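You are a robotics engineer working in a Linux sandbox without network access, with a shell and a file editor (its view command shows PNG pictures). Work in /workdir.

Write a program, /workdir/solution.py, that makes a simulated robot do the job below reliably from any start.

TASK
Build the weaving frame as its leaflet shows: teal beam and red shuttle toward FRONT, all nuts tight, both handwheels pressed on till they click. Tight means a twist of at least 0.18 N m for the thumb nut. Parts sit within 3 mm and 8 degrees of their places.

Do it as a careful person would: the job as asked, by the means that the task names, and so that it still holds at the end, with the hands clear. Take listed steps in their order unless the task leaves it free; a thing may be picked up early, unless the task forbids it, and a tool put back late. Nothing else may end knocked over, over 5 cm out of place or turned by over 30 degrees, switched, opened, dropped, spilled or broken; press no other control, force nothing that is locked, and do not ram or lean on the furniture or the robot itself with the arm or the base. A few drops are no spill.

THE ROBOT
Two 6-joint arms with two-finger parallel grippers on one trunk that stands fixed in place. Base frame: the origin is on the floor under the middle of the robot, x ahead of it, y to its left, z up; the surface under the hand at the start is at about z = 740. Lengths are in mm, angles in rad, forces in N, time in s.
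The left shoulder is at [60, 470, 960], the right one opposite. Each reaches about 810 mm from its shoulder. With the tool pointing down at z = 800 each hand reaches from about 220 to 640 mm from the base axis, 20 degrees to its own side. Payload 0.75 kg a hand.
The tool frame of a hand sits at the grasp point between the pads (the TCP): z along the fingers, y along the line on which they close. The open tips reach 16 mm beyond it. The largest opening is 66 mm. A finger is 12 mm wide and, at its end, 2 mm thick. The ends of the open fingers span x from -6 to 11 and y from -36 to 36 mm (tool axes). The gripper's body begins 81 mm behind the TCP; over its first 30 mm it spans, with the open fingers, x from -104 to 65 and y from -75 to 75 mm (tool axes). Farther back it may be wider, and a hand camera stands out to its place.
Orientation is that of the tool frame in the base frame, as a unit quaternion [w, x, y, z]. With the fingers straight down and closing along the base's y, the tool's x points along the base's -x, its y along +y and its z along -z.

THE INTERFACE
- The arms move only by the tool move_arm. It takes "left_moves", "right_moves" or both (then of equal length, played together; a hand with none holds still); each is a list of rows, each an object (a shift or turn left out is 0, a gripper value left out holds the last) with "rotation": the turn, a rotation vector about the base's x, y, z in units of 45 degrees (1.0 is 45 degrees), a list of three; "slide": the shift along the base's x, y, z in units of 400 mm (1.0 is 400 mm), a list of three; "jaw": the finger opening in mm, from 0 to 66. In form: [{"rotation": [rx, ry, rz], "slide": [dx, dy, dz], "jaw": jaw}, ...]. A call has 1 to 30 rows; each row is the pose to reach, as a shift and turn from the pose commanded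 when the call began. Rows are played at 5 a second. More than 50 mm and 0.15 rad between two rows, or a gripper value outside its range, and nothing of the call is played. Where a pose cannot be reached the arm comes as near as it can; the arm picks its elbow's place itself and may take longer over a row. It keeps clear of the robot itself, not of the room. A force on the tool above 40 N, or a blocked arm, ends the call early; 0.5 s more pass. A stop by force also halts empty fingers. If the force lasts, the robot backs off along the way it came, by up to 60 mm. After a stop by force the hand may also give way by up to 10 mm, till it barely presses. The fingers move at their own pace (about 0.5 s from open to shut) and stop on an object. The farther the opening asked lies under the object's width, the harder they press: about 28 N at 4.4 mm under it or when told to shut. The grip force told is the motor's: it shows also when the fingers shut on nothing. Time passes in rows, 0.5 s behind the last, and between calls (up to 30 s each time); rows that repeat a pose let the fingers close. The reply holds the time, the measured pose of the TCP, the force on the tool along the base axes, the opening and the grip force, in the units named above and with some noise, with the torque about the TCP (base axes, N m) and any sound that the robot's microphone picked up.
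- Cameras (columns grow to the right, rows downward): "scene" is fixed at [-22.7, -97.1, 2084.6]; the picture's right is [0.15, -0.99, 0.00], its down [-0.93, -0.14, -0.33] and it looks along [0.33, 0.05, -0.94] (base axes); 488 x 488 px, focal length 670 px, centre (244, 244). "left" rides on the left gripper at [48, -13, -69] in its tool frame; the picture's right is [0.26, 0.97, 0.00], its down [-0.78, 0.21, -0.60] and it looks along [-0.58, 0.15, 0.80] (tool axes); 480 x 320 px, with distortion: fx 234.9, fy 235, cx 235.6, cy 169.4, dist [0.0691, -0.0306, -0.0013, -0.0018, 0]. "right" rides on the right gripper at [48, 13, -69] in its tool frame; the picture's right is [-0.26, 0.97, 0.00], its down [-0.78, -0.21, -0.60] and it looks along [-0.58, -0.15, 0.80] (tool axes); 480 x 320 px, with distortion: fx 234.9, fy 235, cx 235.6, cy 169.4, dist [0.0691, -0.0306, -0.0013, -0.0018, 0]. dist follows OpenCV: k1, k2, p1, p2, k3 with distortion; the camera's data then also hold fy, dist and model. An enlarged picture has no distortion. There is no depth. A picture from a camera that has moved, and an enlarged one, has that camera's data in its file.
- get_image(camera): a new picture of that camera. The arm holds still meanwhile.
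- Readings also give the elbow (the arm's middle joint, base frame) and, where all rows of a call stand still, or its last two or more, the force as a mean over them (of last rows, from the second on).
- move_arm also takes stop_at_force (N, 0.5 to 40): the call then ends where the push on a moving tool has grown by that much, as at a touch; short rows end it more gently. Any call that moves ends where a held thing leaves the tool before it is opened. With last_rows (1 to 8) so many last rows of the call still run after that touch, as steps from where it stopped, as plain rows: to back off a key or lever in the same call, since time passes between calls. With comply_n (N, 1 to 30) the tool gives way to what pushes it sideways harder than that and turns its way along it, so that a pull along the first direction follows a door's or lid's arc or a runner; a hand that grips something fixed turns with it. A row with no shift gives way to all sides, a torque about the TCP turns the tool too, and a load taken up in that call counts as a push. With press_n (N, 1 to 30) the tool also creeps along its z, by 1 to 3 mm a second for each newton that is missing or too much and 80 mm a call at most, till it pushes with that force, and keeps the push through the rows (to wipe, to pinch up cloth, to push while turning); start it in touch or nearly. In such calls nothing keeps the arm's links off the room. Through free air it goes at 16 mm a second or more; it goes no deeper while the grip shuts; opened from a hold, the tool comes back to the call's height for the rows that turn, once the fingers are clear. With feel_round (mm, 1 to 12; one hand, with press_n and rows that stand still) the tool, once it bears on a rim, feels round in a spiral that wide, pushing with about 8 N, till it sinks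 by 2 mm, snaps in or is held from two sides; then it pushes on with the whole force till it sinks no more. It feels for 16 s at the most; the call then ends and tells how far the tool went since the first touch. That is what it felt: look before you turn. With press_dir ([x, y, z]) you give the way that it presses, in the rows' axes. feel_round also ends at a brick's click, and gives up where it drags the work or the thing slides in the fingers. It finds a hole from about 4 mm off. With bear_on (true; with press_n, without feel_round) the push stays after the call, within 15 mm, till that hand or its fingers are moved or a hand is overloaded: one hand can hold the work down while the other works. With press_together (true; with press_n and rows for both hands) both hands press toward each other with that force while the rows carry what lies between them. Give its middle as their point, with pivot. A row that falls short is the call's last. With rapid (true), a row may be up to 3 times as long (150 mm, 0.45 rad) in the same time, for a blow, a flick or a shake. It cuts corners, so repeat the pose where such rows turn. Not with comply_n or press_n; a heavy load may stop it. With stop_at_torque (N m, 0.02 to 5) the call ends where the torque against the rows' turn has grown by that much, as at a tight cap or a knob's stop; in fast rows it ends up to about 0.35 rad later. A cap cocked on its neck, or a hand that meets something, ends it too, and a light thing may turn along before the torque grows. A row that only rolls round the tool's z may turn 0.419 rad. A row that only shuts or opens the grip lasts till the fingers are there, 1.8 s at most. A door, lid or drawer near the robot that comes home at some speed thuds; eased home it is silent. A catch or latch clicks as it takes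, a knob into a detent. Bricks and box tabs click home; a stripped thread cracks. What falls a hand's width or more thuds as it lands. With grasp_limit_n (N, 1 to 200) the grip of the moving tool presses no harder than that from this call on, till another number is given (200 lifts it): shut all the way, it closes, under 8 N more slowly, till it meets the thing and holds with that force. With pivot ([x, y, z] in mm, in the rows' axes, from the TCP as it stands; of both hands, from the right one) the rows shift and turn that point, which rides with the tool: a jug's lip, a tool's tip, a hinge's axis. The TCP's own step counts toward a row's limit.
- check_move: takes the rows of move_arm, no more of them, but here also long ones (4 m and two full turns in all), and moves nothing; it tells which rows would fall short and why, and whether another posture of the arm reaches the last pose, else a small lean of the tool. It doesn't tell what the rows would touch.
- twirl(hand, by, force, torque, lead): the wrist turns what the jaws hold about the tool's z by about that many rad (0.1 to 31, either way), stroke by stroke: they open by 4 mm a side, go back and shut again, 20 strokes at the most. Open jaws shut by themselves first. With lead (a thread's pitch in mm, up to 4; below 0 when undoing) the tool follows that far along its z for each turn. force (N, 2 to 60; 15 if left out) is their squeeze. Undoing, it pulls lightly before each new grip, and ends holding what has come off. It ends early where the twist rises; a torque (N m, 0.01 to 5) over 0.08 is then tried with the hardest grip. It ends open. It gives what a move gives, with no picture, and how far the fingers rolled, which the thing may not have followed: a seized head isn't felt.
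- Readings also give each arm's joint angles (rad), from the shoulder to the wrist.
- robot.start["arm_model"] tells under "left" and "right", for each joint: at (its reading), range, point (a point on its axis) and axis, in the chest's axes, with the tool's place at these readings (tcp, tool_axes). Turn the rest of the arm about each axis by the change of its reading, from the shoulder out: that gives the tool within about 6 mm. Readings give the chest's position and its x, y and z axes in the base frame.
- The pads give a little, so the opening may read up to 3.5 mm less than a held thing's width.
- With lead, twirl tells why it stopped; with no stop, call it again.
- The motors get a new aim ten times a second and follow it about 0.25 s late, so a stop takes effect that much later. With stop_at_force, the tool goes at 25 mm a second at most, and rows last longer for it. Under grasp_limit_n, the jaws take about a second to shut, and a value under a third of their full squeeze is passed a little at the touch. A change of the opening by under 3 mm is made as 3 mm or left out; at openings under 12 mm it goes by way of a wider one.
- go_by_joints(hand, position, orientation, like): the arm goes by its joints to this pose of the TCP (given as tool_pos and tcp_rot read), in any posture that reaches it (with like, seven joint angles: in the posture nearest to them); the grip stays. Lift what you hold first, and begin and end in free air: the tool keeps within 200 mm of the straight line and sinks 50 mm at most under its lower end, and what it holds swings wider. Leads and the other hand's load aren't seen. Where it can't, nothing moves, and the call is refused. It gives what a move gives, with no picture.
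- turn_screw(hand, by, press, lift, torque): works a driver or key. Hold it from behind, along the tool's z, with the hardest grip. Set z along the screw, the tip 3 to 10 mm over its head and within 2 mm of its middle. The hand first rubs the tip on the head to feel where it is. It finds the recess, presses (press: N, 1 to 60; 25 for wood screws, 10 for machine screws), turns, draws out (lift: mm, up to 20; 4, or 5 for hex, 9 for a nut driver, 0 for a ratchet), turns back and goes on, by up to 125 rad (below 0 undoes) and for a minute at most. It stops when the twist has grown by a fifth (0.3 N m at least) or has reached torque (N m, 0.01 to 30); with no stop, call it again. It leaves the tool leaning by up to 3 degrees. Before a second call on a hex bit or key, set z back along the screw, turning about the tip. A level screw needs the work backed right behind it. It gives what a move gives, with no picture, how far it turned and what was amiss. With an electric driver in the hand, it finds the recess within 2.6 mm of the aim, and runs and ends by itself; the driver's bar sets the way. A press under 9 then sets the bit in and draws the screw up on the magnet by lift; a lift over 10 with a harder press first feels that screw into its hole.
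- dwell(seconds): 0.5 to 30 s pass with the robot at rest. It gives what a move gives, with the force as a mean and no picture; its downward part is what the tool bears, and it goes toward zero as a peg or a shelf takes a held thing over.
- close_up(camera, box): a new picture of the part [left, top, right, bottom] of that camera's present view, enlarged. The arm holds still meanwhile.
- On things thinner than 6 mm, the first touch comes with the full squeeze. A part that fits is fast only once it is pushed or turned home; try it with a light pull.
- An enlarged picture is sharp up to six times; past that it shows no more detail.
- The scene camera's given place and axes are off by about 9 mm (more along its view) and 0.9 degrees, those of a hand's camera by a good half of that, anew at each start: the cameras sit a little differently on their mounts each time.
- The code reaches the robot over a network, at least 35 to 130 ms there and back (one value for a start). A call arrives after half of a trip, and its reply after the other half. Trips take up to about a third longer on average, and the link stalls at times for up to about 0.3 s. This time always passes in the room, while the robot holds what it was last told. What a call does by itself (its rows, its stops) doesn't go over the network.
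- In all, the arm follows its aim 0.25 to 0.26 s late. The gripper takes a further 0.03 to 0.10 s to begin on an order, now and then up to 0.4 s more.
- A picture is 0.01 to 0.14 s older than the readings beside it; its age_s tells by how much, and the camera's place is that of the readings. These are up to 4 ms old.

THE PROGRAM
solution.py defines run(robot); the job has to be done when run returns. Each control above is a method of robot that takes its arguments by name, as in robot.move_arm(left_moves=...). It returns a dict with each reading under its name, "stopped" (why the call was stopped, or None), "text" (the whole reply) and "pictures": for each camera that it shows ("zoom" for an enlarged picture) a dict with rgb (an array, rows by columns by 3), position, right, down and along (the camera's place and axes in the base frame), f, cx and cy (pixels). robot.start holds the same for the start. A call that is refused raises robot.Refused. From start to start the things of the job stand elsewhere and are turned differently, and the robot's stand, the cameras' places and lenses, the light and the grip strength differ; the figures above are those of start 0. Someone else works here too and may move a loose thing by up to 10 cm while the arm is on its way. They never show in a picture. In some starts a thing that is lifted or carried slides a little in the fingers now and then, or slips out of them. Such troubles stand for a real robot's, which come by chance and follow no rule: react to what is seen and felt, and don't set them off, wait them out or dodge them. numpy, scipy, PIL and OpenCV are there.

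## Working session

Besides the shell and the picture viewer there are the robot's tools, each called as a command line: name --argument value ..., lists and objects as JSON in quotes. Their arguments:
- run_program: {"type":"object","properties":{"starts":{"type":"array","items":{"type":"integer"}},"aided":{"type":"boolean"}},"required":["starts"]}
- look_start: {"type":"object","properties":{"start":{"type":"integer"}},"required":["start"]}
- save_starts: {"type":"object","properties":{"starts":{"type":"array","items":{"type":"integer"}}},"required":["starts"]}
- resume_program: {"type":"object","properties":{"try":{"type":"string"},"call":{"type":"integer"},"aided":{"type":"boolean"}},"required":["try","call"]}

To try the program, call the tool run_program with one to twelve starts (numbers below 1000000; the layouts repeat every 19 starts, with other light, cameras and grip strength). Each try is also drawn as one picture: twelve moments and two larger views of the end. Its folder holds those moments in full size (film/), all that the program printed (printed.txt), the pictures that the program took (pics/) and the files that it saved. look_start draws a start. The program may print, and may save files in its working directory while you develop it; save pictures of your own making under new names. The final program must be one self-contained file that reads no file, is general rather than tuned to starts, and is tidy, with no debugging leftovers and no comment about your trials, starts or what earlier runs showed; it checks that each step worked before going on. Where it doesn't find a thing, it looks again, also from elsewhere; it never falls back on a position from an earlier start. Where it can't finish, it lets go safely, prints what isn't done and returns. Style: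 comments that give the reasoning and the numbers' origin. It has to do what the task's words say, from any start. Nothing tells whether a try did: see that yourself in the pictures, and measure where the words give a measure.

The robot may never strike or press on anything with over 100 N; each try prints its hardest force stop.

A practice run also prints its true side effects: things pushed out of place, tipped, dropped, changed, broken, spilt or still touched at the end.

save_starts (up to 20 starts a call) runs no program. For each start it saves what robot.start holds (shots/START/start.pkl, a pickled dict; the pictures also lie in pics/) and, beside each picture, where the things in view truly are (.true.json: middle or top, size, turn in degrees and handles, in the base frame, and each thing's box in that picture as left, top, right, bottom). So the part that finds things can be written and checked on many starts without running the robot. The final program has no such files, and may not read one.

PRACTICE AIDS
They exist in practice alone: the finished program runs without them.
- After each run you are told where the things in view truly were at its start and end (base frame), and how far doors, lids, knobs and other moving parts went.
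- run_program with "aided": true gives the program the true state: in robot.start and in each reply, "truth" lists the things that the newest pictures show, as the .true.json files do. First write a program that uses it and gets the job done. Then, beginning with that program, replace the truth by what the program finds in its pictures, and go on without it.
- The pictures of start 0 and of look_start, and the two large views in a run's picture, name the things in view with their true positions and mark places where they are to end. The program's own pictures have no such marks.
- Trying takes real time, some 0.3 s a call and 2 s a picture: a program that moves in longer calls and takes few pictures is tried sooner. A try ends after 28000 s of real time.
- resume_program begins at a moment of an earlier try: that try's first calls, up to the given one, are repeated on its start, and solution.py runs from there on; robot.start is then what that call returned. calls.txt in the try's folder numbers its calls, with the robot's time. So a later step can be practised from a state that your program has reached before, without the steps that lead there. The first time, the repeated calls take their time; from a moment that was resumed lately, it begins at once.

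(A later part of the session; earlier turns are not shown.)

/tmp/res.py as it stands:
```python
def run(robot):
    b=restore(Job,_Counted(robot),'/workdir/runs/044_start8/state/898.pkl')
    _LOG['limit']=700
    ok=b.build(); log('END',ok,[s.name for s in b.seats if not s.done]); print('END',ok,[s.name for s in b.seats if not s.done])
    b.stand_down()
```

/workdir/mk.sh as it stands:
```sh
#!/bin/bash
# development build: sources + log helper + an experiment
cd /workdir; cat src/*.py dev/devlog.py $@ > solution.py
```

```bash
cd /workdir; cat src/m_dragging.py src/b_things.py
```

```text
# ======================================================================================
# Sliding the frame. Some seats lie beyond either arm, the far nuts nearly always, so a
# hand takes the frame by a side and draws it over the mat. Here places on the mat are
# complex numbers, and a pose is a place and a heading of length one.
# ======================================================================================

HANDLES = [-98.0, -46.5, -15.5, 15.5, 46.5, 98.0]  # places along a side
GYRATION = 125.0  # the lever of the base's friction against turning
GRIP_LEVER = 40.0  # the grip holds 0.6 N m and the frame drags with 9 N; two thirds are used
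STRIDE, STRIDES = 10.0, 14
LEAD = 25.0  # the arm is soft: its aim has to be so far ahead before the frame follows
WRIST_REACH = 585.0  # from the shoulder, with the elbow still well bent
FOOTPRINT = np.array([115 + 86j, -115 + 86j, -115 - 97j, 115 - 97j])  # the wheels included
# What a seat that comes within reach is worth, and what it costs to get there.
SEAT_WORTH, DRAG_COST, BLOCKER_COST = 3.5, 2.0, 2.5


def planar(points):
    return points[..., 0] + 1j * points[..., 1]


def spatial(places):
    return np.stack([places.real, places.imag, 0 * places.real], -1)


def drag_path(handle, way, share):
    """The base's poses, from its own frame, as a handle draws it with its middle going one
    way and the grip bearing that share of its torque: friction's limit is an ellipsoid."""
    rate = 0.0
    for _ in range(4):
        torque = share * GRIP_LEVER * np.hypot(1, GYRATION * rate)
        rate = ((handle.conjugate() * way).imag + torque) / GYRATION ** 2 + 1e-9
    headings = np.exp(1j * rate * STRIDE * np.arange(STRIDES + 1) / abs(way + 1j * rate * handle))
    return way * (headings - 1) / (1j * rate), headings


class Stand:
    """A pose of the frame, the drags that lead to it and the loose parts that are in their way."""

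    def __init__(self, place, heading, legs, blockers):
        self.place, self.heading, self.legs, self.blockers = place, heading, legs, blockers
        self.T = flat(place.real, place.imag, 0, np.angle(heading))
        self.score = self.serves = None


class DragPlanner:
    def __init__(self, bench, stuck):
        """stuck: the loose parts that cannot be cleared away."""
        self.bench, self.to_base = bench, inverse(bench.base.T)
        self.shoulders = np.array([arm.shoulder for arm in bench.arms])
        self.bare = bench.heights(bench.parts)
        self.framed = bench.heights(bench.loose)
        lying = [part for part in bench.loose if part.holder is None and part not in bench.aboard]
        self.movable = [part for part in lying if part.name in PARKING and part not in stuck]
        fixed = [solid.corners for solid in SHAPES["mat"].solids[1:]]
        fixed += [carry(part.T, part.shape.corners) for part in lying if part not in self.movable]
        movable = [carry(part.T, part.shape.corners) for part in self.movable]
        # Each obstacle is a few points, marked with a bit: the first for all that is fixed.
        self.points, self.bits = [], []
        for bit, outline in [(1, c) for c in fixed] + [(2 << k, c) for k, c in enumerate(movable)]:
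            box_corners = cv2.boxPoints(cv2.minAreaRect(outline[:, :2].astype(np.float32)))
            ring = planar(np.r_[box_corners, box_corners[:1]])
            for a, b in zip(ring, ring[1:]):
                some = np.linspace(a, b, 2 + int(abs(b - a) / (60 if bit == 1 else 25)))[1:]
                self.points += list(some)
                self.bits += [bit] * len(some)
        self.points, self.bits = np.array(self.points), np.array(self.bits + [1] * 3)
        self._list_drags()
        self.seats = [(seat, self._ways_to(seat)) for seat in bench.seats if seat.part is None]

    def wrists(self, tools):
        """For tool poses in the room: the wrists' places on the base, and how far over the
        mat from a shoulder they may be."""
        points = backed_off(tools, HOVER)[:, :3, 3] - HAND * tools[:, :3, 2]
        rise = points[:, 2] - self.shoulders[0, 2]
        return planar(carry(self.to_base, points)), np.sqrt(WRIST_REACH ** 2 - rise ** 2)

    def _list_drags(self):
        self.handles, paths, wrists, reaches, spots = [], [], [], [], []
        for side in (part for part in self.bench.frame if part.name == "side"):
            heights = self.bench.heights(self.bench.loose + [side])
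            for x in HANDLES:
                tools = side.T @ np.array([g[0] for g in grasps_at((x, 0, 33), EY, 20, ASLANT)])
                cost, openings = squeeze(tools, 20, heights)
                wrist, reach = self.wrists(tools)
                reach[np.isinf(cost)] = 0
                for angle, share in itertools.product(range(0, 360, 30), (-1, 0, 1)):
                    self.handles.append((self.to_base @ tools, cost, openings))
                    spots.append(planar(carry(self.to_base @ side.T, (x, 0, 0))))
                    paths.append(drag_path(spots[-1], np.exp(1j * angle * DEG), share))
                    wrists.append(wrist[::2])
                    reaches.append(np.maximum(reach[::2], reach[1::2]))
        self.paths, self.grips, self.reaches = np.array(paths), np.array(wrists), np.array(reaches)
        self.spots = np.array(spots)

    def _ways_to(self, seat):
        """For each arm: the wrist's places, reaches and costs with which it can serve a seat."""
        bench, grasps = self.bench, GRASPS[seat.name]
        stance = bench.base.T @ seat.last_held
        tools = stance @ grasps.twins @ grasps.poses[:, None]
        setting = holds(None, seat.name, [stance], self.framed, seat.grasps)[0]
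        setting += 1.5 * (1 + tools[..., 2, 2])
        parts = [part for part in bench.loose if part.name == seat.name]
        ways = []
        for arm in bench.arms:
            taking = np.full(len(tools), MOVE_COST if seat.name in PARKING else np.inf)
            for part in parts:
                if part.holder is None:
                    taking = np.minimum(taking, holds(arm, seat.name, [part.T], self.bare)[0].min(1))
                elif part.holder is arm:
                    taking[part.grasp] = 0
            cost = (setting + taking[:, None]).ravel()
            order = np.argsort(cost)[:np.isfinite(cost).sum()]
            wrist, reach = self.wrists(tools.reshape(-1, 4, 4)[order])
            _, first = np.unique(np.round(wrist / 20), return_index=True)
            ways.append((wrist[first], reach[first], cost[order][first]))
        return ways

    def judge(self, places, headings):
        """For poses of the frame: the worth of the seats that can be served there, in their
        order, less a little for how far off the next is; and whether any can be served."""
        worth, count = np.zeros((2, len(places)))
        going = np.ones(len(places), bool)
        shoulders = (planar(self.shoulders)[:, None] - places) / headings
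        for _, group in itertools.groupby(self.seats, lambda pair: pair[0].step):
            shorts = []
            for seat, ways in group:
                gain, short = np.zeros(len(places)), np.full(len(places), 400.0)
                for own, other, (wrist, reach, cost) in zip(shoulders, shoulders[::-1], ways):
                    beyond = np.abs(own[:, None] - wrist) - reach
                    if seat.name == "wheel":  # the other hand, leaning, reaches 100 mm farther
                        spot = 15.5 * np.sign(seat.T[0, 3]) + STUD_Y * 1j
                        beyond = np.maximum(beyond, np.abs(other - spot)[:, None] - WRIST_REACH - 70)
                    gains = np.maximum(SEAT_WORTH - cost + beyond.clip(-30) / -60, 0.5) * (beyond < 0)
                    gain = np.maximum(gain, gains.max(1, initial=0))
                    short = np.minimum(short, beyond.min(1, initial=400))
                worth += gain * going
                count += (short < 0) * going
                shorts.append(np.maximum(short, 0))
            worth -= np.sum(shorts, 0) / 50 * going
            going &= np.max(shorts, 0) == 0
        return worth, count > 0

    def clearances(self, places, headings):
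        """How far the frame stays from each obstacle point and each bound, at these poses."""
        points = (self.points - places[..., None]) * headings[..., None].conj()
        points = np.maximum.reduce([points.real - FOOTPRINT[0].real, FOOTPRINT[2].real - points.real,
                                    points.imag - FOOTPRINT[0].imag, FOOTPRINT[2].imag - points.imag])
        corners = (places[..., None] + headings[..., None] * FOOTPRINT).real
        studs = (places[..., None] + headings[..., None] * planar(np.array(CORNERS))).real
        # The arms' plate, the leaflet, and the mat's edges, which the studs must not pass.
        plate = self.bench.arms[0].model.stand()[0, 3] + PLATE_FRONT
        bounds = [corners.min(-1) - plate, LEAFLET - corners.max(-1), MAT_HALF[0] + 12 - np.abs(studs).max(-1)]
        return np.concatenate([points, np.stack(bounds, -1)], -1)

    def follow_on(self, stand):
        """The poses that one more drag leads to: places, headings, blockers, drags, strides."""
        places = stand.place + stand.heading * self.paths[:, 0]
        headings = stand.heading * self.paths[:, 1]
        able = np.zeros(places.shape, bool)
        for arm, shoulder in zip(self.bench.arms, planar(self.shoulders)):
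            apart_ = np.abs(((shoulder - places) / headings)[..., None] - self.grips[:, None])
            within = np.logical_and.accumulate(apart_ < self.reaches[:, None], 1).any(2)
            able |= within & (arm.load is None)
        # With the tool upright, the plate keeps a hand's aim some 235 mm ahead of the robot.
        hands = places + headings * self.spots[:, None]
        aims = spatial(hands + LEAD / STRIDE * np.diff(hands, prepend=hands[:, :1]))
        able &= carry(inverse(self.bench.arms[0].model.stand()), aims)[..., 0] > 235
        # The frame keeps 12 mm from everything, or at least comes no nearer than it is.
        least = np.minimum(self.clearances(np.array(stand.place), np.array(stand.heading)) - 0.5, 12)
        bits = np.ones(places.shape, int)
        bits[able] = np.bitwise_or.reduce(self.bits * (self.clearances(places[able], headings[able]) < least), -1)
        bits[:, 0] = stand.blockers
        bits = np.bitwise_or.accumulate(bits, 1)
        drags, strides = np.nonzero((bits & 1 == 0) & (np.arange(STRIDES + 1) > 2))
        return places[drags, strides], headings[drags, strides], bits[drags, strides], drags, strides

    def stands(self, width, depth=5):
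        """Poses worth going to, best first, from a beam search over drags."""
        base = self.bench.base.T
        front = [Stand(planar(base[:3, 3]), np.exp(1j * yaw_of(base)), [], 0)]
        worth, serves = self.judge(np.array([front[0].place]), np.array([front[0].heading]))
        front[0].score, front[0].serves = worth[0], serves[0]
        found = list(front)
        for level in range(1, depth + 1) if len(self.paths) else ():
            ends = [self.follow_on(stand) for stand in front]
            if not ends:
                break
            parents = np.repeat(np.arange(len(front)), [len(end[0]) for end in ends])
            places, headings, bits, drags, strides = (np.concatenate(c) for c in zip(*ends))
            cost = DRAG_COST * level + 0.02 * strides + BLOCKER_COST * sum(
                bits >> k & 1 for k in range(1, len(self.movable) + 1))
            order = thinned(places, headings, cost, 8.0)
            worth, serves = self.judge(places[order], headings[order])
            score, before, front = worth - cost[order], front, []
            picks = thinned(places[order], headings[order], -score, 25.0)[:width]
            for k, value, good in zip(order[picks], score[picks], serves[picks]):
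                parent = before[parents[k]]
                front.append(Stand(places[k], headings[k],
                                   parent.legs + [(parent, drags[k], strides[k])], bits[k]))
                front[-1].score, front[-1].serves = value, good
            found += front
        return sorted((stand for stand in found if stand.serves), key=lambda stand: -stand.score)

    def track(self, leg):
        """The base's poses along a drag."""
        stand, drag, strides = leg
        return stand.T @ np.array([flat(p.real, p.imag, 0, np.angle(h))
                                   for p, h in self.paths[drag].T[:strides + 1]])

    def grip_for(self, leg, heights):
        """The best arm, grasp (in the base's frame) and opening for a drag, or None."""
        track, (grasps, price, openings) = self.track(leg), self.handles[leg[1]]
        tools = track[:, None] @ grasps
        led = tools[-1:].copy()
        led[..., :3, 3] += LEAD / STRIDE * (tools[-1] - tools[-2])[:, :3, 3]
        tools = np.r_[tools, led].reshape(-1, 4, 4)
        clear = heights.clear(tools, np.r_[BODY_SKIN, finger_points(38)], 6.0)
        clear[-len(grasps):] = True
        choices = []
        for arm in (arm for arm in self.bench.arms if arm.load is None):
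            cost = np.where(clear, strain(arm, tools), np.inf).reshape(-1, len(grasps)).max(0) + price
            rolls = arm.model.joints(tools)[:, 5].reshape(-1, len(grasps))
            cost[np.ptp(rolls, axis=0) > np.pi] = np.inf
            choices += [(cost.min(), arm, grasps[cost.argmin()], openings[cost.argmin()])]
        best = min(choices, key=lambda choice: choice[0])
        return best[1:] if np.isfinite(best[0]) else None


def thinned(places, headings, cost, cell):
    """The cheapest pose in each cell of so many mm, cheapest first."""
    order = np.argsort(cost)
    cells = np.rint(np.c_[places.real, places.imag, 120 * np.angle(headings)][order] / cell)
    return order[np.sort(np.unique(cells @ (1e6, 1e3, 1), return_index=True)[1])]


class Dragging(Fastening):
    def drag(self, arm, grasp, opening, track):
        """Takes the frame by a side and draws it along a track of poses."""
        self.travel(arm, arm.model.joints(backed_off(self.base.T @ grasp, HOVER)), opening)
        view = arm.look()
        if not self.measure_frame(view):
            raise Trouble("the frame is not where it was", self.base)
        self.check_mat(view)
        self.reach_for(arm, self.base, grasp)
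        arm.grip(0)
        width = arm.opening
        if abs(width - 19.5) > 3:
            raise Trouble(f"the fingers shut to {width} mm on the frame", self.base)

        def hand():
            """The fingertips' place and the heading of their closing line."""
            return flat(*carry(arm.tool, PINCH), np.arctan2(arm.tool[1, 1], arm.tool[0, 1]))

        held = inverse(self.base.T) @ hand()
        marks = track @ held
        for _ in range(len(marks) + 12):
            # The aim is led on by whatever is missing to the next mark.
            misses = gap(hand(), marks)
            nearest = np.linalg.norm(misses[:, :2], axis=1).argmin()
            step = misses[min(nearest + 1, len(marks) - 1)] * (1, 1, 0, 0, 0, 1)
            pried = arm.opening > width + 2 or np.linalg.norm(arm.force) > 28
            log('   drag', nearest, step[[0, 1, 5]] * [1, 1, 1e3], arm.force, arm.torque[2], arm.opening)  #DEV
            if pried or np.linalg.norm(step[:2]) < 3:
                break
            step[2] = np.clip(0.4 * arm.force[2] - 0.4, -2, 2)  # neither lift it nor press it down
            tool = inverse(arm.bias) @ nudge(hand(), 0.9 * step) @ inverse(hand()) @ arm.tool
            change = arm.model.joints(tool) - arm.q
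            if arm.spare(arm.aim + change) < -0.02 or arm.jog(change, 2)["stopped"]:
                break
        arm.ease()
        T = hand() @ inverse(held)
        self.put_frame(flat(*T[:2, 3], 0, yaw_of(T)))
        log('  dragged', gap(track[-1], self.base.T)[[0, 1, 5]] * [1, 1, 1e3])  #DEV
        self.let_go(arm, opening)
        self.measure(self.frame, [arm.look()], doubt_of(2, 0.15, 0.04, 2))
        self.find_frame(arm)
        log('  measured', gap(track[-1], self.base.T)[[0, 1, 5]] * [1, 1, 1e3])  #DEV

# The kit's sizes were measured in close pictures. The mat's frame has its origin in the
# middle of the mat's top, with x away from the robot; the base's x points away from FRONT.
TABLE_Z, MAT_HALF, GRID_HALF = -9.0, np.array([169.0, 359.2]), np.array([160, 350])
BOARD, SIDE_HEIGHT, CAP_HEIGHT, NUT_HEIGHT, STUD_TOP = 16.0, 45.0, 12.0, 17.0, 82.0
STUD_X, STUD_Y = 95.0, 70.0
BEAM_X, STICK_X = 66.0, 30.0
SLOTS = [(0.0, 4.5, 17.0), (STICK_X, 3.5, 33.0), (BEAM_X, 6.5, 25.0)]  # x, half width, floor


def base_shape():
    def ring(inset, z):
        return [(a * (115 - inset), b * (86 - inset), z)
                for a, b in ((-1, -1), (1, -1), (1, 1), (-1, 1))]

    solids = [Solid([ring(0, 0), ring(0, BOARD - 1.2), ring(0.3, BOARD - 0.5), ring(1, BOARD)],
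                    "board"), box((-108.8, -95), both(25), (BOARD, BOARD + 0.1), "label")]
    for x, y in itertools.product(both(STUD_X), both(STUD_Y)):
        solids += [lathe(2, [(BOARD, 2.9), (69, 2.9)], "mirror", (x, y, 0), 12),
                   lathe(2, [(69, 3), (STUD_TOP - 1, 3), (STUD_TOP, 2.1)], "steel", (x, y, 0), 12)]
    return Shape(solids)


def side_shape():
    limits = sorted([(x * s + w * t, floor if t < 0 else SIDE_HEIGHT)
                     for x, w, floor in SLOTS for s in {1, 1 - 2 * (x > 0)} for t in (-1, 1)])
    limits = [(-110, SIDE_HEIGHT)] + limits + [(110, 0)]
    solids = [box(both(110), both(10), (0, SLOTS[0][2]), "wood")]
    solids += [box((a, b), both(10), (SLOTS[0][2], top), "wood")
               for (a, top), (b, _) in zip(limits, limits[1:]) if top > SLOTS[0][2]]
    return Shape(solids + [bore(x, SIDE_HEIGHT) for x in both(STUD_X)])


def bore(x, height):
    """A hole shows as a dark disc on both faces."""
    return lathe(2, [(-0.03, 3.6), (height + 0.03, 3.6)], "hole", (x, 0, 0), 12)


def beam_shape(colour):
    return Shape([lathe(1, [(-50, 14.6), (50, 14.6)], colour),
                  lathe(1, [(-59, 14), (59, 14)], "wood"),
                  lathe(1, [(-93.5, 6), (81, 6)], "wood")])


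def slat_shape(half, height, drop, material, *more):
    """The heddle and the sticks rest on their ends; the middle hangs between the sides."""
    return Shape([box(both(half), both(80), (0, height), material),
                  box(both(half), both(59), (-drop, 0), material), *more])


def cradle_solids(x, y):
    return [box((x + a, x + b), (y + c, y + d), (0, 12), "wood") for a, b, c, d in (
        (-26, 26, 9, 15), (-26, 26, -15, -9), (20.6, 26, -9, 9), (-26, -20.6, -9, 9))]


def mat_shape():
    """The mat with the holders that are fixed on it."""
    solids = [box(both(MAT_HALF[0]), both(MAT_HALF[1]), (TABLE_Z, 0), "mat"),
              box((-65, 155), (277, 283), (0, 8), "wood"),
              box((-65, 155), (324, 338), (0, 8), "wood")]
    solids += cradle_solids(-134, -150) + cradle_solids(-134, -220)
    solids += [box((-92, 167), (y - 7, y + 7), (0, 24), "wood") for y in (-177, -315)]
    return Shape(solids)


SHAPES = {
    "base": base_shape(),
    "side": side_shape(),
    "teal beam": beam_shape("teal"),
    "cream beam": beam_shape("cream"),
    "cap": Shape([box((-13, 43), both(10), (0, CAP_HEIGHT), "walnut"),
                  box((23.5, 34.5), both(9), (-6, 0), "tongue"), bore(0, CAP_HEIGHT)]),
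    "nut": Shape([lathe(2, [(4, 12.75), (15.8, 12.75)], "mirror"),
                  lathe(2, [(4.1, 11.8), (NUT_HEIGHT, 11.8)], "brass"),
                  lathe(2, [(0, 8), (4, 8)], "mirror", n=12),
                  lathe(2, [(-0.03, 3.2), (1, 3.2)], "hole", n=12)]),
    "wheel": Shape([lathe(1, [(-8, 18.4), (-6.5, 19.75), (6.5, 19.75), (8, 18.4)], "black", n=32),
                    lathe(1, [(0, 6.5), (8.03, 6.5)], "hole"),
                    lathe(1, [(-8.1, 8), (0, 8)], "brass")]),
    "heddle": slat_shape(4, 76, 6, "wood", box(both(4.02), both(60), (8, 64), "mirror")),
    "shed stick": slat_shape(3, 23.5, 8, "walnut"),
    "shuttle": slat_shape(3, 23.5, 8, "wood", box(both(5.2), both(52.5), (-1, 18), "red")),
    "mat": mat_shape(),
    "table": Shape([box((-205, 420), (-420, 560), (-40, TABLE_Z), "table")]),
}

# The fingers, measured in the hands' own pictures: x along the tip, y outward from the
# gripping face, z along the tool. Their faces toe in by 0.1 rad, so they hold by the tips.
FINGER_TIP = 16.0
FINGER = [[(-1.56, 0, FINGER_TIP), (8.41, 0, FINGER_TIP), (8.41, 1.88, FINGER_TIP),
           (-1.56, 1.88, FINGER_TIP)],
          [(-17.85, 4.55, -30), (17.57, 4.55, -30), (17.57, 22.3, -30), (-17.85, 22.3, -30)]]
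KNUCKLE = [FINGER[1], [(-25, 6, -45), (29.5, 6, -45), (29.5, 29, -45), (-25, 29, -45)],
           [(-25, 6, -56), (29.5, 6, -56), (29.5, 29, -56), (-25, 29, -56)]]


def fingers_shape(opening):
    return Shape([Solid((np.array(rings) + (0, opening / 2, 0)) * (1, side, 1), "finger")
                  for rings in (FINGER, KNUCKLE) for side in (-1, 1)])
```

```bash
cd /workdir; ls -t dev | head -20; cat dev/devlog.py dev/res.sh; ls runs | tail -20; for f in $(ls -t dev/e*.py | head -2); do echo "== $f"; cat $f; done
```

```text
src_bak2
t61.py
e40.py
vv.py
stats.py
t60.py
devlog.py
t50.py
res.sh
t49.py
all.sh
diag.py
t48.py
t47.py
sim.py
t46.py
ed.py
t45.py
t44.py
t43.py
import pickle as _pk, time as _tm, os as _os
np.set_printoptions(suppress=True,linewidth=200)
_LOGF=open('log.txt','w'); _T0=_tm.time(); _LOG=dict(n=0,calls=0,clock=0.,last=None)
def log(*a,view=None):
    if view is not None:
        _LOG['n']+=1; view.number=_LOG['n']; a=(f'#{view.number}',)+a
        _os.makedirs('views',exist_ok=True)
        b=_LOG.get('bench')
        _pk.dump(dict(rgb=cv2.imencode('.png',np.clip(np.rint(view.rgb/view.tint),0,255).astype(np.uint8))[1],tint=view.tint,f=view.f,centre=view.centre,T=view.T,
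          things=[(t.name,t.T) for t in b.things if t.holder is None] if b else [],
          riders=[(t.name,T,2*t.shape.solids[1].corners[0,1] if t.name=='fingers' else None) for t,T in view.riders]),open(f'views/{view.number:03d}.pkl','wb'))
    print(f'[{_LOG["calls"]} {_LOG["clock"]:.0f}s {_tm.time()-_T0:.0f}]',*[round(float(x),2) if isinstance(x,(float,np.floating)) else np.round(x,2) if isinstance(x,np.ndarray) else x for x in a],flush=True,file=_LOGF)
class _Counted:
    def __init__(s,r): s.r=r; s.start=r.start; s.Refused=r.Refused
    def __getattr__(s,k):
        def f(**kw):
            if _tm.time()-_T0>_LOG.get('limit',7000): log('OUT OF TIME'); raise RuntimeError('dev time limit')
            rep=getattr(s.r,k)(**kw); _LOG['calls']+=1; _LOG['clock']=rep.get('clock',_LOG['clock']); _LOG['last']=rep
            odd=[l for l in rep['text'].splitlines() if l.strip() and 'joints allow' not in l and 'stops so far' not in l and not l.startswith(('left_','right_','chest','clock'))]
            if k not in('close_up','check_move') and (rep.get('stopped') or odd): log('   >>',repr(rep.get('stopped')),' | '.join(odd)[:400])
            return rep
        return f
def checkpoint(b):
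    _os.makedirs('state',exist_ok=True)
    d=dict(calls=_LOG['calls'],parts=[{k:(v.name if k=='holder' and v else b.seats.index(v) if k=='seat' and v else v) for k,v in p.__dict__.items() if k!='shape'} for p in b.parts],
      arms=[dict(model=a.model.__dict__,aim=a.aim,bias=a.bias,tint=a.tint,q=a.q) for a in b.arms],
      done=[s.done for s in b.seats],tried=[s.tried for s in b.seats],
      extra={k:v for k,v in b.__dict__.items() if isinstance(v,(np.ndarray,int,float))})
    _pk.dump(d,open(f'state/{_LOG["calls"]}.pkl','wb')); log('CHECKPOINT',_LOG['calls'])
def restore(cls,robot,path):
    d=_pk.load(open(path,'rb')); robot.start['pictures']={'scene':None}
    g=globals(); old=g['find_mat']; g['find_mat']=lambda *a:pose((480,0,749)); b=cls(robot); g['find_mat']=old
    for a,s in zip(b.arms,d['arms']):
        a.model.__dict__.update(s['model']); a.aim,a.bias,a.tint,a.q=s['aim'],s['bias'],s['tint'],s['q']
        if a.aim.shape!=(6,): a.assume(0)
    for p,s in zip(b.parts,d['parts']):
        p.__dict__.update(s)
        if p.T is not None: p.T=pose(p.T[:3,3],Rotation.from_matrix(p.T[:3,:3]).as_matrix())
        if p.holder: p.holder=[a for a in b.arms if a.name==p.holder][0]; p.holder.load=p
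        if p.seat is not None: p.seat=b.seats[p.seat]; p.seat.part=p
    for s,f in zip(b.seats,d.get('done',[s.part is not None for s in b.seats])): s.done=f
    for s,f in zip(b.seats,d.get('tried',[])): s.tried=f
    b.surveyed=True; b.__dict__.update(d['extra']); _LOG['calls']=d['calls']; _LOG['bench']=b
    return b
#!/bin/bash
# res.sh run call : build a resume of that checkpoint
d=$(ls -d /workdir/runs/$1* | head -1)
cat > /tmp/res.py <<E
def run(robot):
    b=restore(Job,_Counted(robot),'$d/state/$2.pkl')
    $3
    ok=b.build(); log('END',ok,[s.name for s in b.seats if not s.done]); print('END',ok,[s.name for s in b.seats if not s.done])
    b.stand_down()
E
/workdir/mk.sh /tmp/res.py; echo $(basename $d) $2
043_start8
044_start8
045_start8
046_start8
047_start8
048_start8
049_start38
049_start39
049_start40
049_start41
049_start42
049_start43
049_start45
049_start47
049_start48
049_start51
049_start53
049_start56
050_start39
051_start39
== dev/e40.py
def run(robot):
    b=restore(Job,_Counted(robot),'/workdir/runs/049_start39/state/44.pkl'); _LOG['limit']=900
    data=[]
    for arm,spot,lean in ((b.arms[0],(-75,120,0),0),(b.arms[0],(50,20,16),0),(b.arms[1],(-100,-40,0),0),(b.arms[1],(50,-40,16),0)):
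        c,tool=touches(arm,[(np.array(spot,float),0)],-EZ,35,b.heights())
        log('tool',c,tool[:3,2])
        arm.grip(0); b.travel(arm,arm.model.joints(backed_off(tool,HOVER))); arm.line(tool,shift(z=-7)@tool,pace=10)
        def rec(tag):
            r=_LOG['last']; data.append((arm.side,tag,arm.aim.copy(),arm.q.copy(),np.array(r[arm.name+'_ft_force']),np.array(r[arm.name+'_wrist_torque'])))
            log(tag,1e3*(arm.aim-arm.q),arm.force,arm.torque,arm.tool[:3,3])
        K0=np.array([83,240,245,50,100,30.]); q0=arm.q.copy()
        J=gap(links(arm.side,q0)[3],links(arm.side,q0+1e-5*np.eye(6))[3])/1e-5*np.r_[[1e-3]*3,1,1,1]
        for w in [(0,0,-10,0,0,0),(0,0,-24,0,0,0),(10,0,-24,0,0,0),(-10,0,-24,0,0,0),(0,10,-24,0,0,0),(0,-10,-24,0,0,0),(0,0,-24,0,0,.4),(0,0,-24,0,0,-.4),(0,0,-12,0,0,0),(0,0,-3,0,0,0)]:
            aim=q0+slack(q0)[0]+J@(np.array(w,float)*[1,1,1,1,1,1])/K0
            rep=arm.play(list(np.linspace(arm.aim,aim,4)[1:])+[aim]*3); rec(str(w))
            if rep['stopped']: break
        arm.ease(); arm.home_in(shift(z=50)@arm.tool)
    _pk.dump(data,open('k.pkl','wb'))
== dev/ed.py
def _p(f): return f if f.startswith('/') else '/workdir/src/'+f+('' if f.endswith('.py') else '.py')
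def sub(f,a,b,n=1):
    f=_p(f); s=open(f).read(); assert a in s,(f,a); open(f,'w').write(s.replace(a,b,n))
def between(f,a,b,new):
    f=_p(f); s=open(f).read(); i=s.index(a); j=s.index(b,i) if b else len(s); open(f,'w').write(s[:i]+new+s[j:])
```

```bash
cd /workdir; cat src/c_kinematics.py; cat src/a_geometry.py | sed -n 1,82p
```

```text
# ======================================================================================
# The arms' geometry, from robot.start["arm_model"] and the cameras' data.
# ======================================================================================

SHOULDER = np.array([60.0, 470.0, 960.0])  # the left one; the right is its mirror image
UPPER_ARM, FOREARM, HAND = np.array([60.0, 0.0, 300.0]), 300.0, 199.8
LOWEST = np.array([-3.054, -1.815, 0.035, -3.054, -1.83, -3.054])
HIGHEST = np.array([3.054, 1.2217, 3.107, 3.054, 2.2, 3.054])
CAMERA_AT = np.array([47.8, -13.0, -69.3])  # left camera in its tool frame
CAMERA_AXES = np.array([[0.2563, 0.9666, 0], [-0.7753, 0.2055, -0.5972], [-0.5772, 0.153, 0.8021]])


def hinge(axis, angles):
    """Turns about the y (1) or z (2) axis, one matrix for each angle."""
    a, b = (axis + 1) % 3, (axis + 2) % 3
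    T = np.tile(np.eye(4), np.shape(angles) + (1, 1))
    T[..., a, a] = T[..., b, b] = np.cos(angles)
    T[..., b, a], T[..., a, b] = np.sin(angles), -np.sin(angles)
    return T


def links(side, q):
    """Shoulder, elbow, wrist and tool poses in the robot's frame; side is 1 for left."""
    shoulder = pose(SHOULDER * (1, side, 1)) @ hinge(2, -side * q[..., 0]) @ hinge(1, q[..., 1])
    elbow = shoulder @ pose(UPPER_ARM) @ hinge(1, q[..., 2])
    wrist = elbow @ shift(z=FOREARM) @ hinge(2, -side * q[..., 3]) @ hinge(1, q[..., 4])
    return shoulder, elbow, wrist, wrist @ hinge(2, -side * q[..., 5]) @ shift(z=HAND)


def joints_for(side, T):
    """Joint angles, elbow up, for tool poses in the robot's frame. A pose that is too far
    away gives a nearly straight arm."""
    w = T[..., :3, 3] - T[..., :3, 2] * HAND - SHOULDER * (1, side, 1)
    heading, out = np.arctan2(w[..., 1], w[..., 0]), np.hypot(w[..., 0], w[..., 1])
    upper, crank = np.linalg.norm(UPPER_ARM), np.arctan2(UPPER_ARM[0], UPPER_ARM[2])
    cosine = ((w ** 2).sum(-1) - upper ** 2 - FOREARM ** 2) / (2 * upper * FOREARM)
    bend = np.arccos(np.clip(cosine, -1, 0.99))
    lift = (np.arctan2(out, w[..., 2]) - crank
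            - np.arctan2(FOREARM * np.sin(bend), upper + FOREARM * np.cos(bend)))
    M = hinge(1, -lift - bend - crank) @ hinge(2, -heading) @ T
    return np.stack([-side * heading, lift, bend + crank,
                     -side * np.arctan2(M[..., 1, 2], M[..., 0, 2]),
                     np.arccos(np.clip(M[..., 2, 2], -1, 1)),
                     -side * np.arctan2(M[..., 2, 1], -M[..., 2, 0])], -1)


def nominal_mount(side):
    axes = CAMERA_AXES * (1, side, 1) * np.array([[side], [1], [1]])
    return pose(CAMERA_AT * (1, side, 1), Rotation.from_matrix(axes.T).as_matrix())


class Calibration:
    """Where an arm's tool truly is, in the mat's frame, for given joint readings.

    Unknown are a zero error for each joint, the sag of three joints under the arm's
    weight, the robot's place by the mat and the camera's seat on the gripper. They are
    fitted anew to all camera poses that have been measured on the mat's grid."""

    SPREAD = np.r_[[0.04] * 6, [0.01] * 3, 30, 30, 4, 0.004, 0.004, 0.04, [0.4] * 3, [0.004] * 3]

    def __init__(self, side, stand, mount):
        self.side, self.first_stand, self.first_mount = side, stand, mount
        self.values = np.zeros(len(self.SPREAD))
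        self.doubt = np.diag(self.SPREAD ** 2)
        self.readings, self.poses, self.weights = [], [], []

    def stand(self, values=None):
        values = self.values if values is None else values
        return nudge(self.first_stand, values[9:15])

    def mount(self, values=None):
        values = self.values if values is None else values
        return nudge(self.first_mount, values[15:])

    def error(self, q, values=None):
        values = self.values if values is None else values
        upper = np.sin(q[..., 1] + 0.2)
        fore = np.sin(q[..., 1] + q[..., 2])
        hand = np.sin(q[..., 1] + q[..., 2] + q[..., 4])
        error = np.zeros(q.shape) + values[:6]
        error[..., 1] += values[6] * (upper + fore / 2 - 1.2)
        error[..., 2] += values[7] * (fore + hand / 4 - 1.0)
        error[..., 4] += values[8] * hand
        return error

    def tool(self, q, values=None):
        return self.stand(values) @ links(self.side, q + self.error(q, values))[3]

    def camera(self, q, values=None):
        return self.tool(q, values) @ self.mount(values)

    def joints(self, T):
        """The readings at which the tool truly has these poses."""
        true = joints_for(self.side, inverse(self.stand()) @ T)
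        return true - self.error(true - self.error(true))

    def slopes(self, q):
        camera = self.camera(q)
        return np.stack([gap(camera, self.camera(q, self.values + step)) / 1e-5
                         for step in np.eye(len(self.values)) * 1e-5], -1)

    def camera_doubt(self, q):
        slopes = self.slopes(q)
        return slopes @ self.doubt @ slopes.T + MODEL_DOUBT

    def learn(self, q, camera, doubt):
        self.readings.append(q)
        self.poses.append(camera)
        self.weights.append(np.linalg.inv(doubt + MODEL_DOUBT))
        q, poses, weights = (np.array(v) for v in (self.readings, self.poses, self.weights))
        for round_ in range(3):
            miss, slopes = gap(self.camera(q), poses), self.slopes(q)
            # After the first round, poses that disagree with the rest lose their say.
            odd = np.einsum("ni,nij,nj->n", miss, weights, miss) * (round_ > 0)
            weighted = (weights / (1 + odd / 40)[:, None, None]) @ slopes
            information = np.einsum("nia,nib->ab", weighted, slopes) + np.diag(self.SPREAD ** -2)
            push = np.einsum("nia,ni->a", weighted, miss) - self.values / self.SPREAD ** 2
            self.doubt = np.linalg.inv(information)
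            self.values = self.values + self.doubt @ push


# What the fitted model leaves over: 0.3 mm and 0.1 degrees.
MODEL_DOUBT = np.diag([0.3 ** 2] * 3 + [0.0015 ** 2] * 3)
import collections
import itertools
import re

import cv2
import numpy as np
from scipy.spatial.transform import Rotation

# ======================================================================================
# Poses. Lengths are in mm; angles are in rad unless a name or comment says degrees.
# ======================================================================================

DEG = np.pi / 180
EX, EY, EZ = np.eye(3)


def turn(vector):
    """Rotation matrix of a rotation vector."""
    return cv2.Rodrigues(np.array(vector, float))[0]


def turn_of(matrix):
    """Rotation vector of a rotation matrix or a pose, or of each in a row of them."""
    return Rotation.from_matrix(matrix[..., :3, :3]).as_rotvec()


def pose(position=(0, 0, 0), rotation=None):
    T = np.eye(4)
    T[:3, 3] = position
    if rotation is not None:
        T[:3, :3] = rotation
    return T


def shift(x=0.0, y=0.0, z=0.0):
    return pose((x, y, z))


def spin(axis, angle):
    return pose(rotation=turn(np.asarray(axis) * angle))


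def flat(x, y, z, yaw):
    return shift(x, y, z) @ spin(EZ, yaw)


def inverse(T):
    """The true inverse: with a transpose, rounding errors would triple at every fit."""
    return np.linalg.inv(T)


def carry(T, points):
    return np.asarray(points, float) @ T[:3, :3].T + T[:3, 3]


def yaw_of(T):
    return np.arctan2(T[1, 0] - T[0, 1], T[0, 0] + T[1, 1])


def wrap(angle):
    return (angle + np.pi) % (2 * np.pi) - np.pi


def unit(v):
    return v / np.maximum(np.linalg.norm(v, axis=-1, keepdims=True), 1e-12)


def nudge(T, step):
    """T shifted by step[:3] and turned about its own origin by step[3:] (outer axes)."""
    return pose(T[:3, 3] + step[:3], turn(step[3:]) @ T[:3, :3])


def gap(T_from, T_to):
    """The step that nudges one pose onto the other."""
    turned = T_to[..., :3, :3] @ T_from[..., :3, :3].swapaxes(-1, -2)
    return np.concatenate([T_to[..., :3, 3] - T_from[..., :3, 3], turn_of(turned)], -1)


def size_of(step):
    """A step's length in mm and its turn in degrees."""
    return np.linalg.norm(step[:3]), np.linalg.norm(step[3:]) / DEG
```

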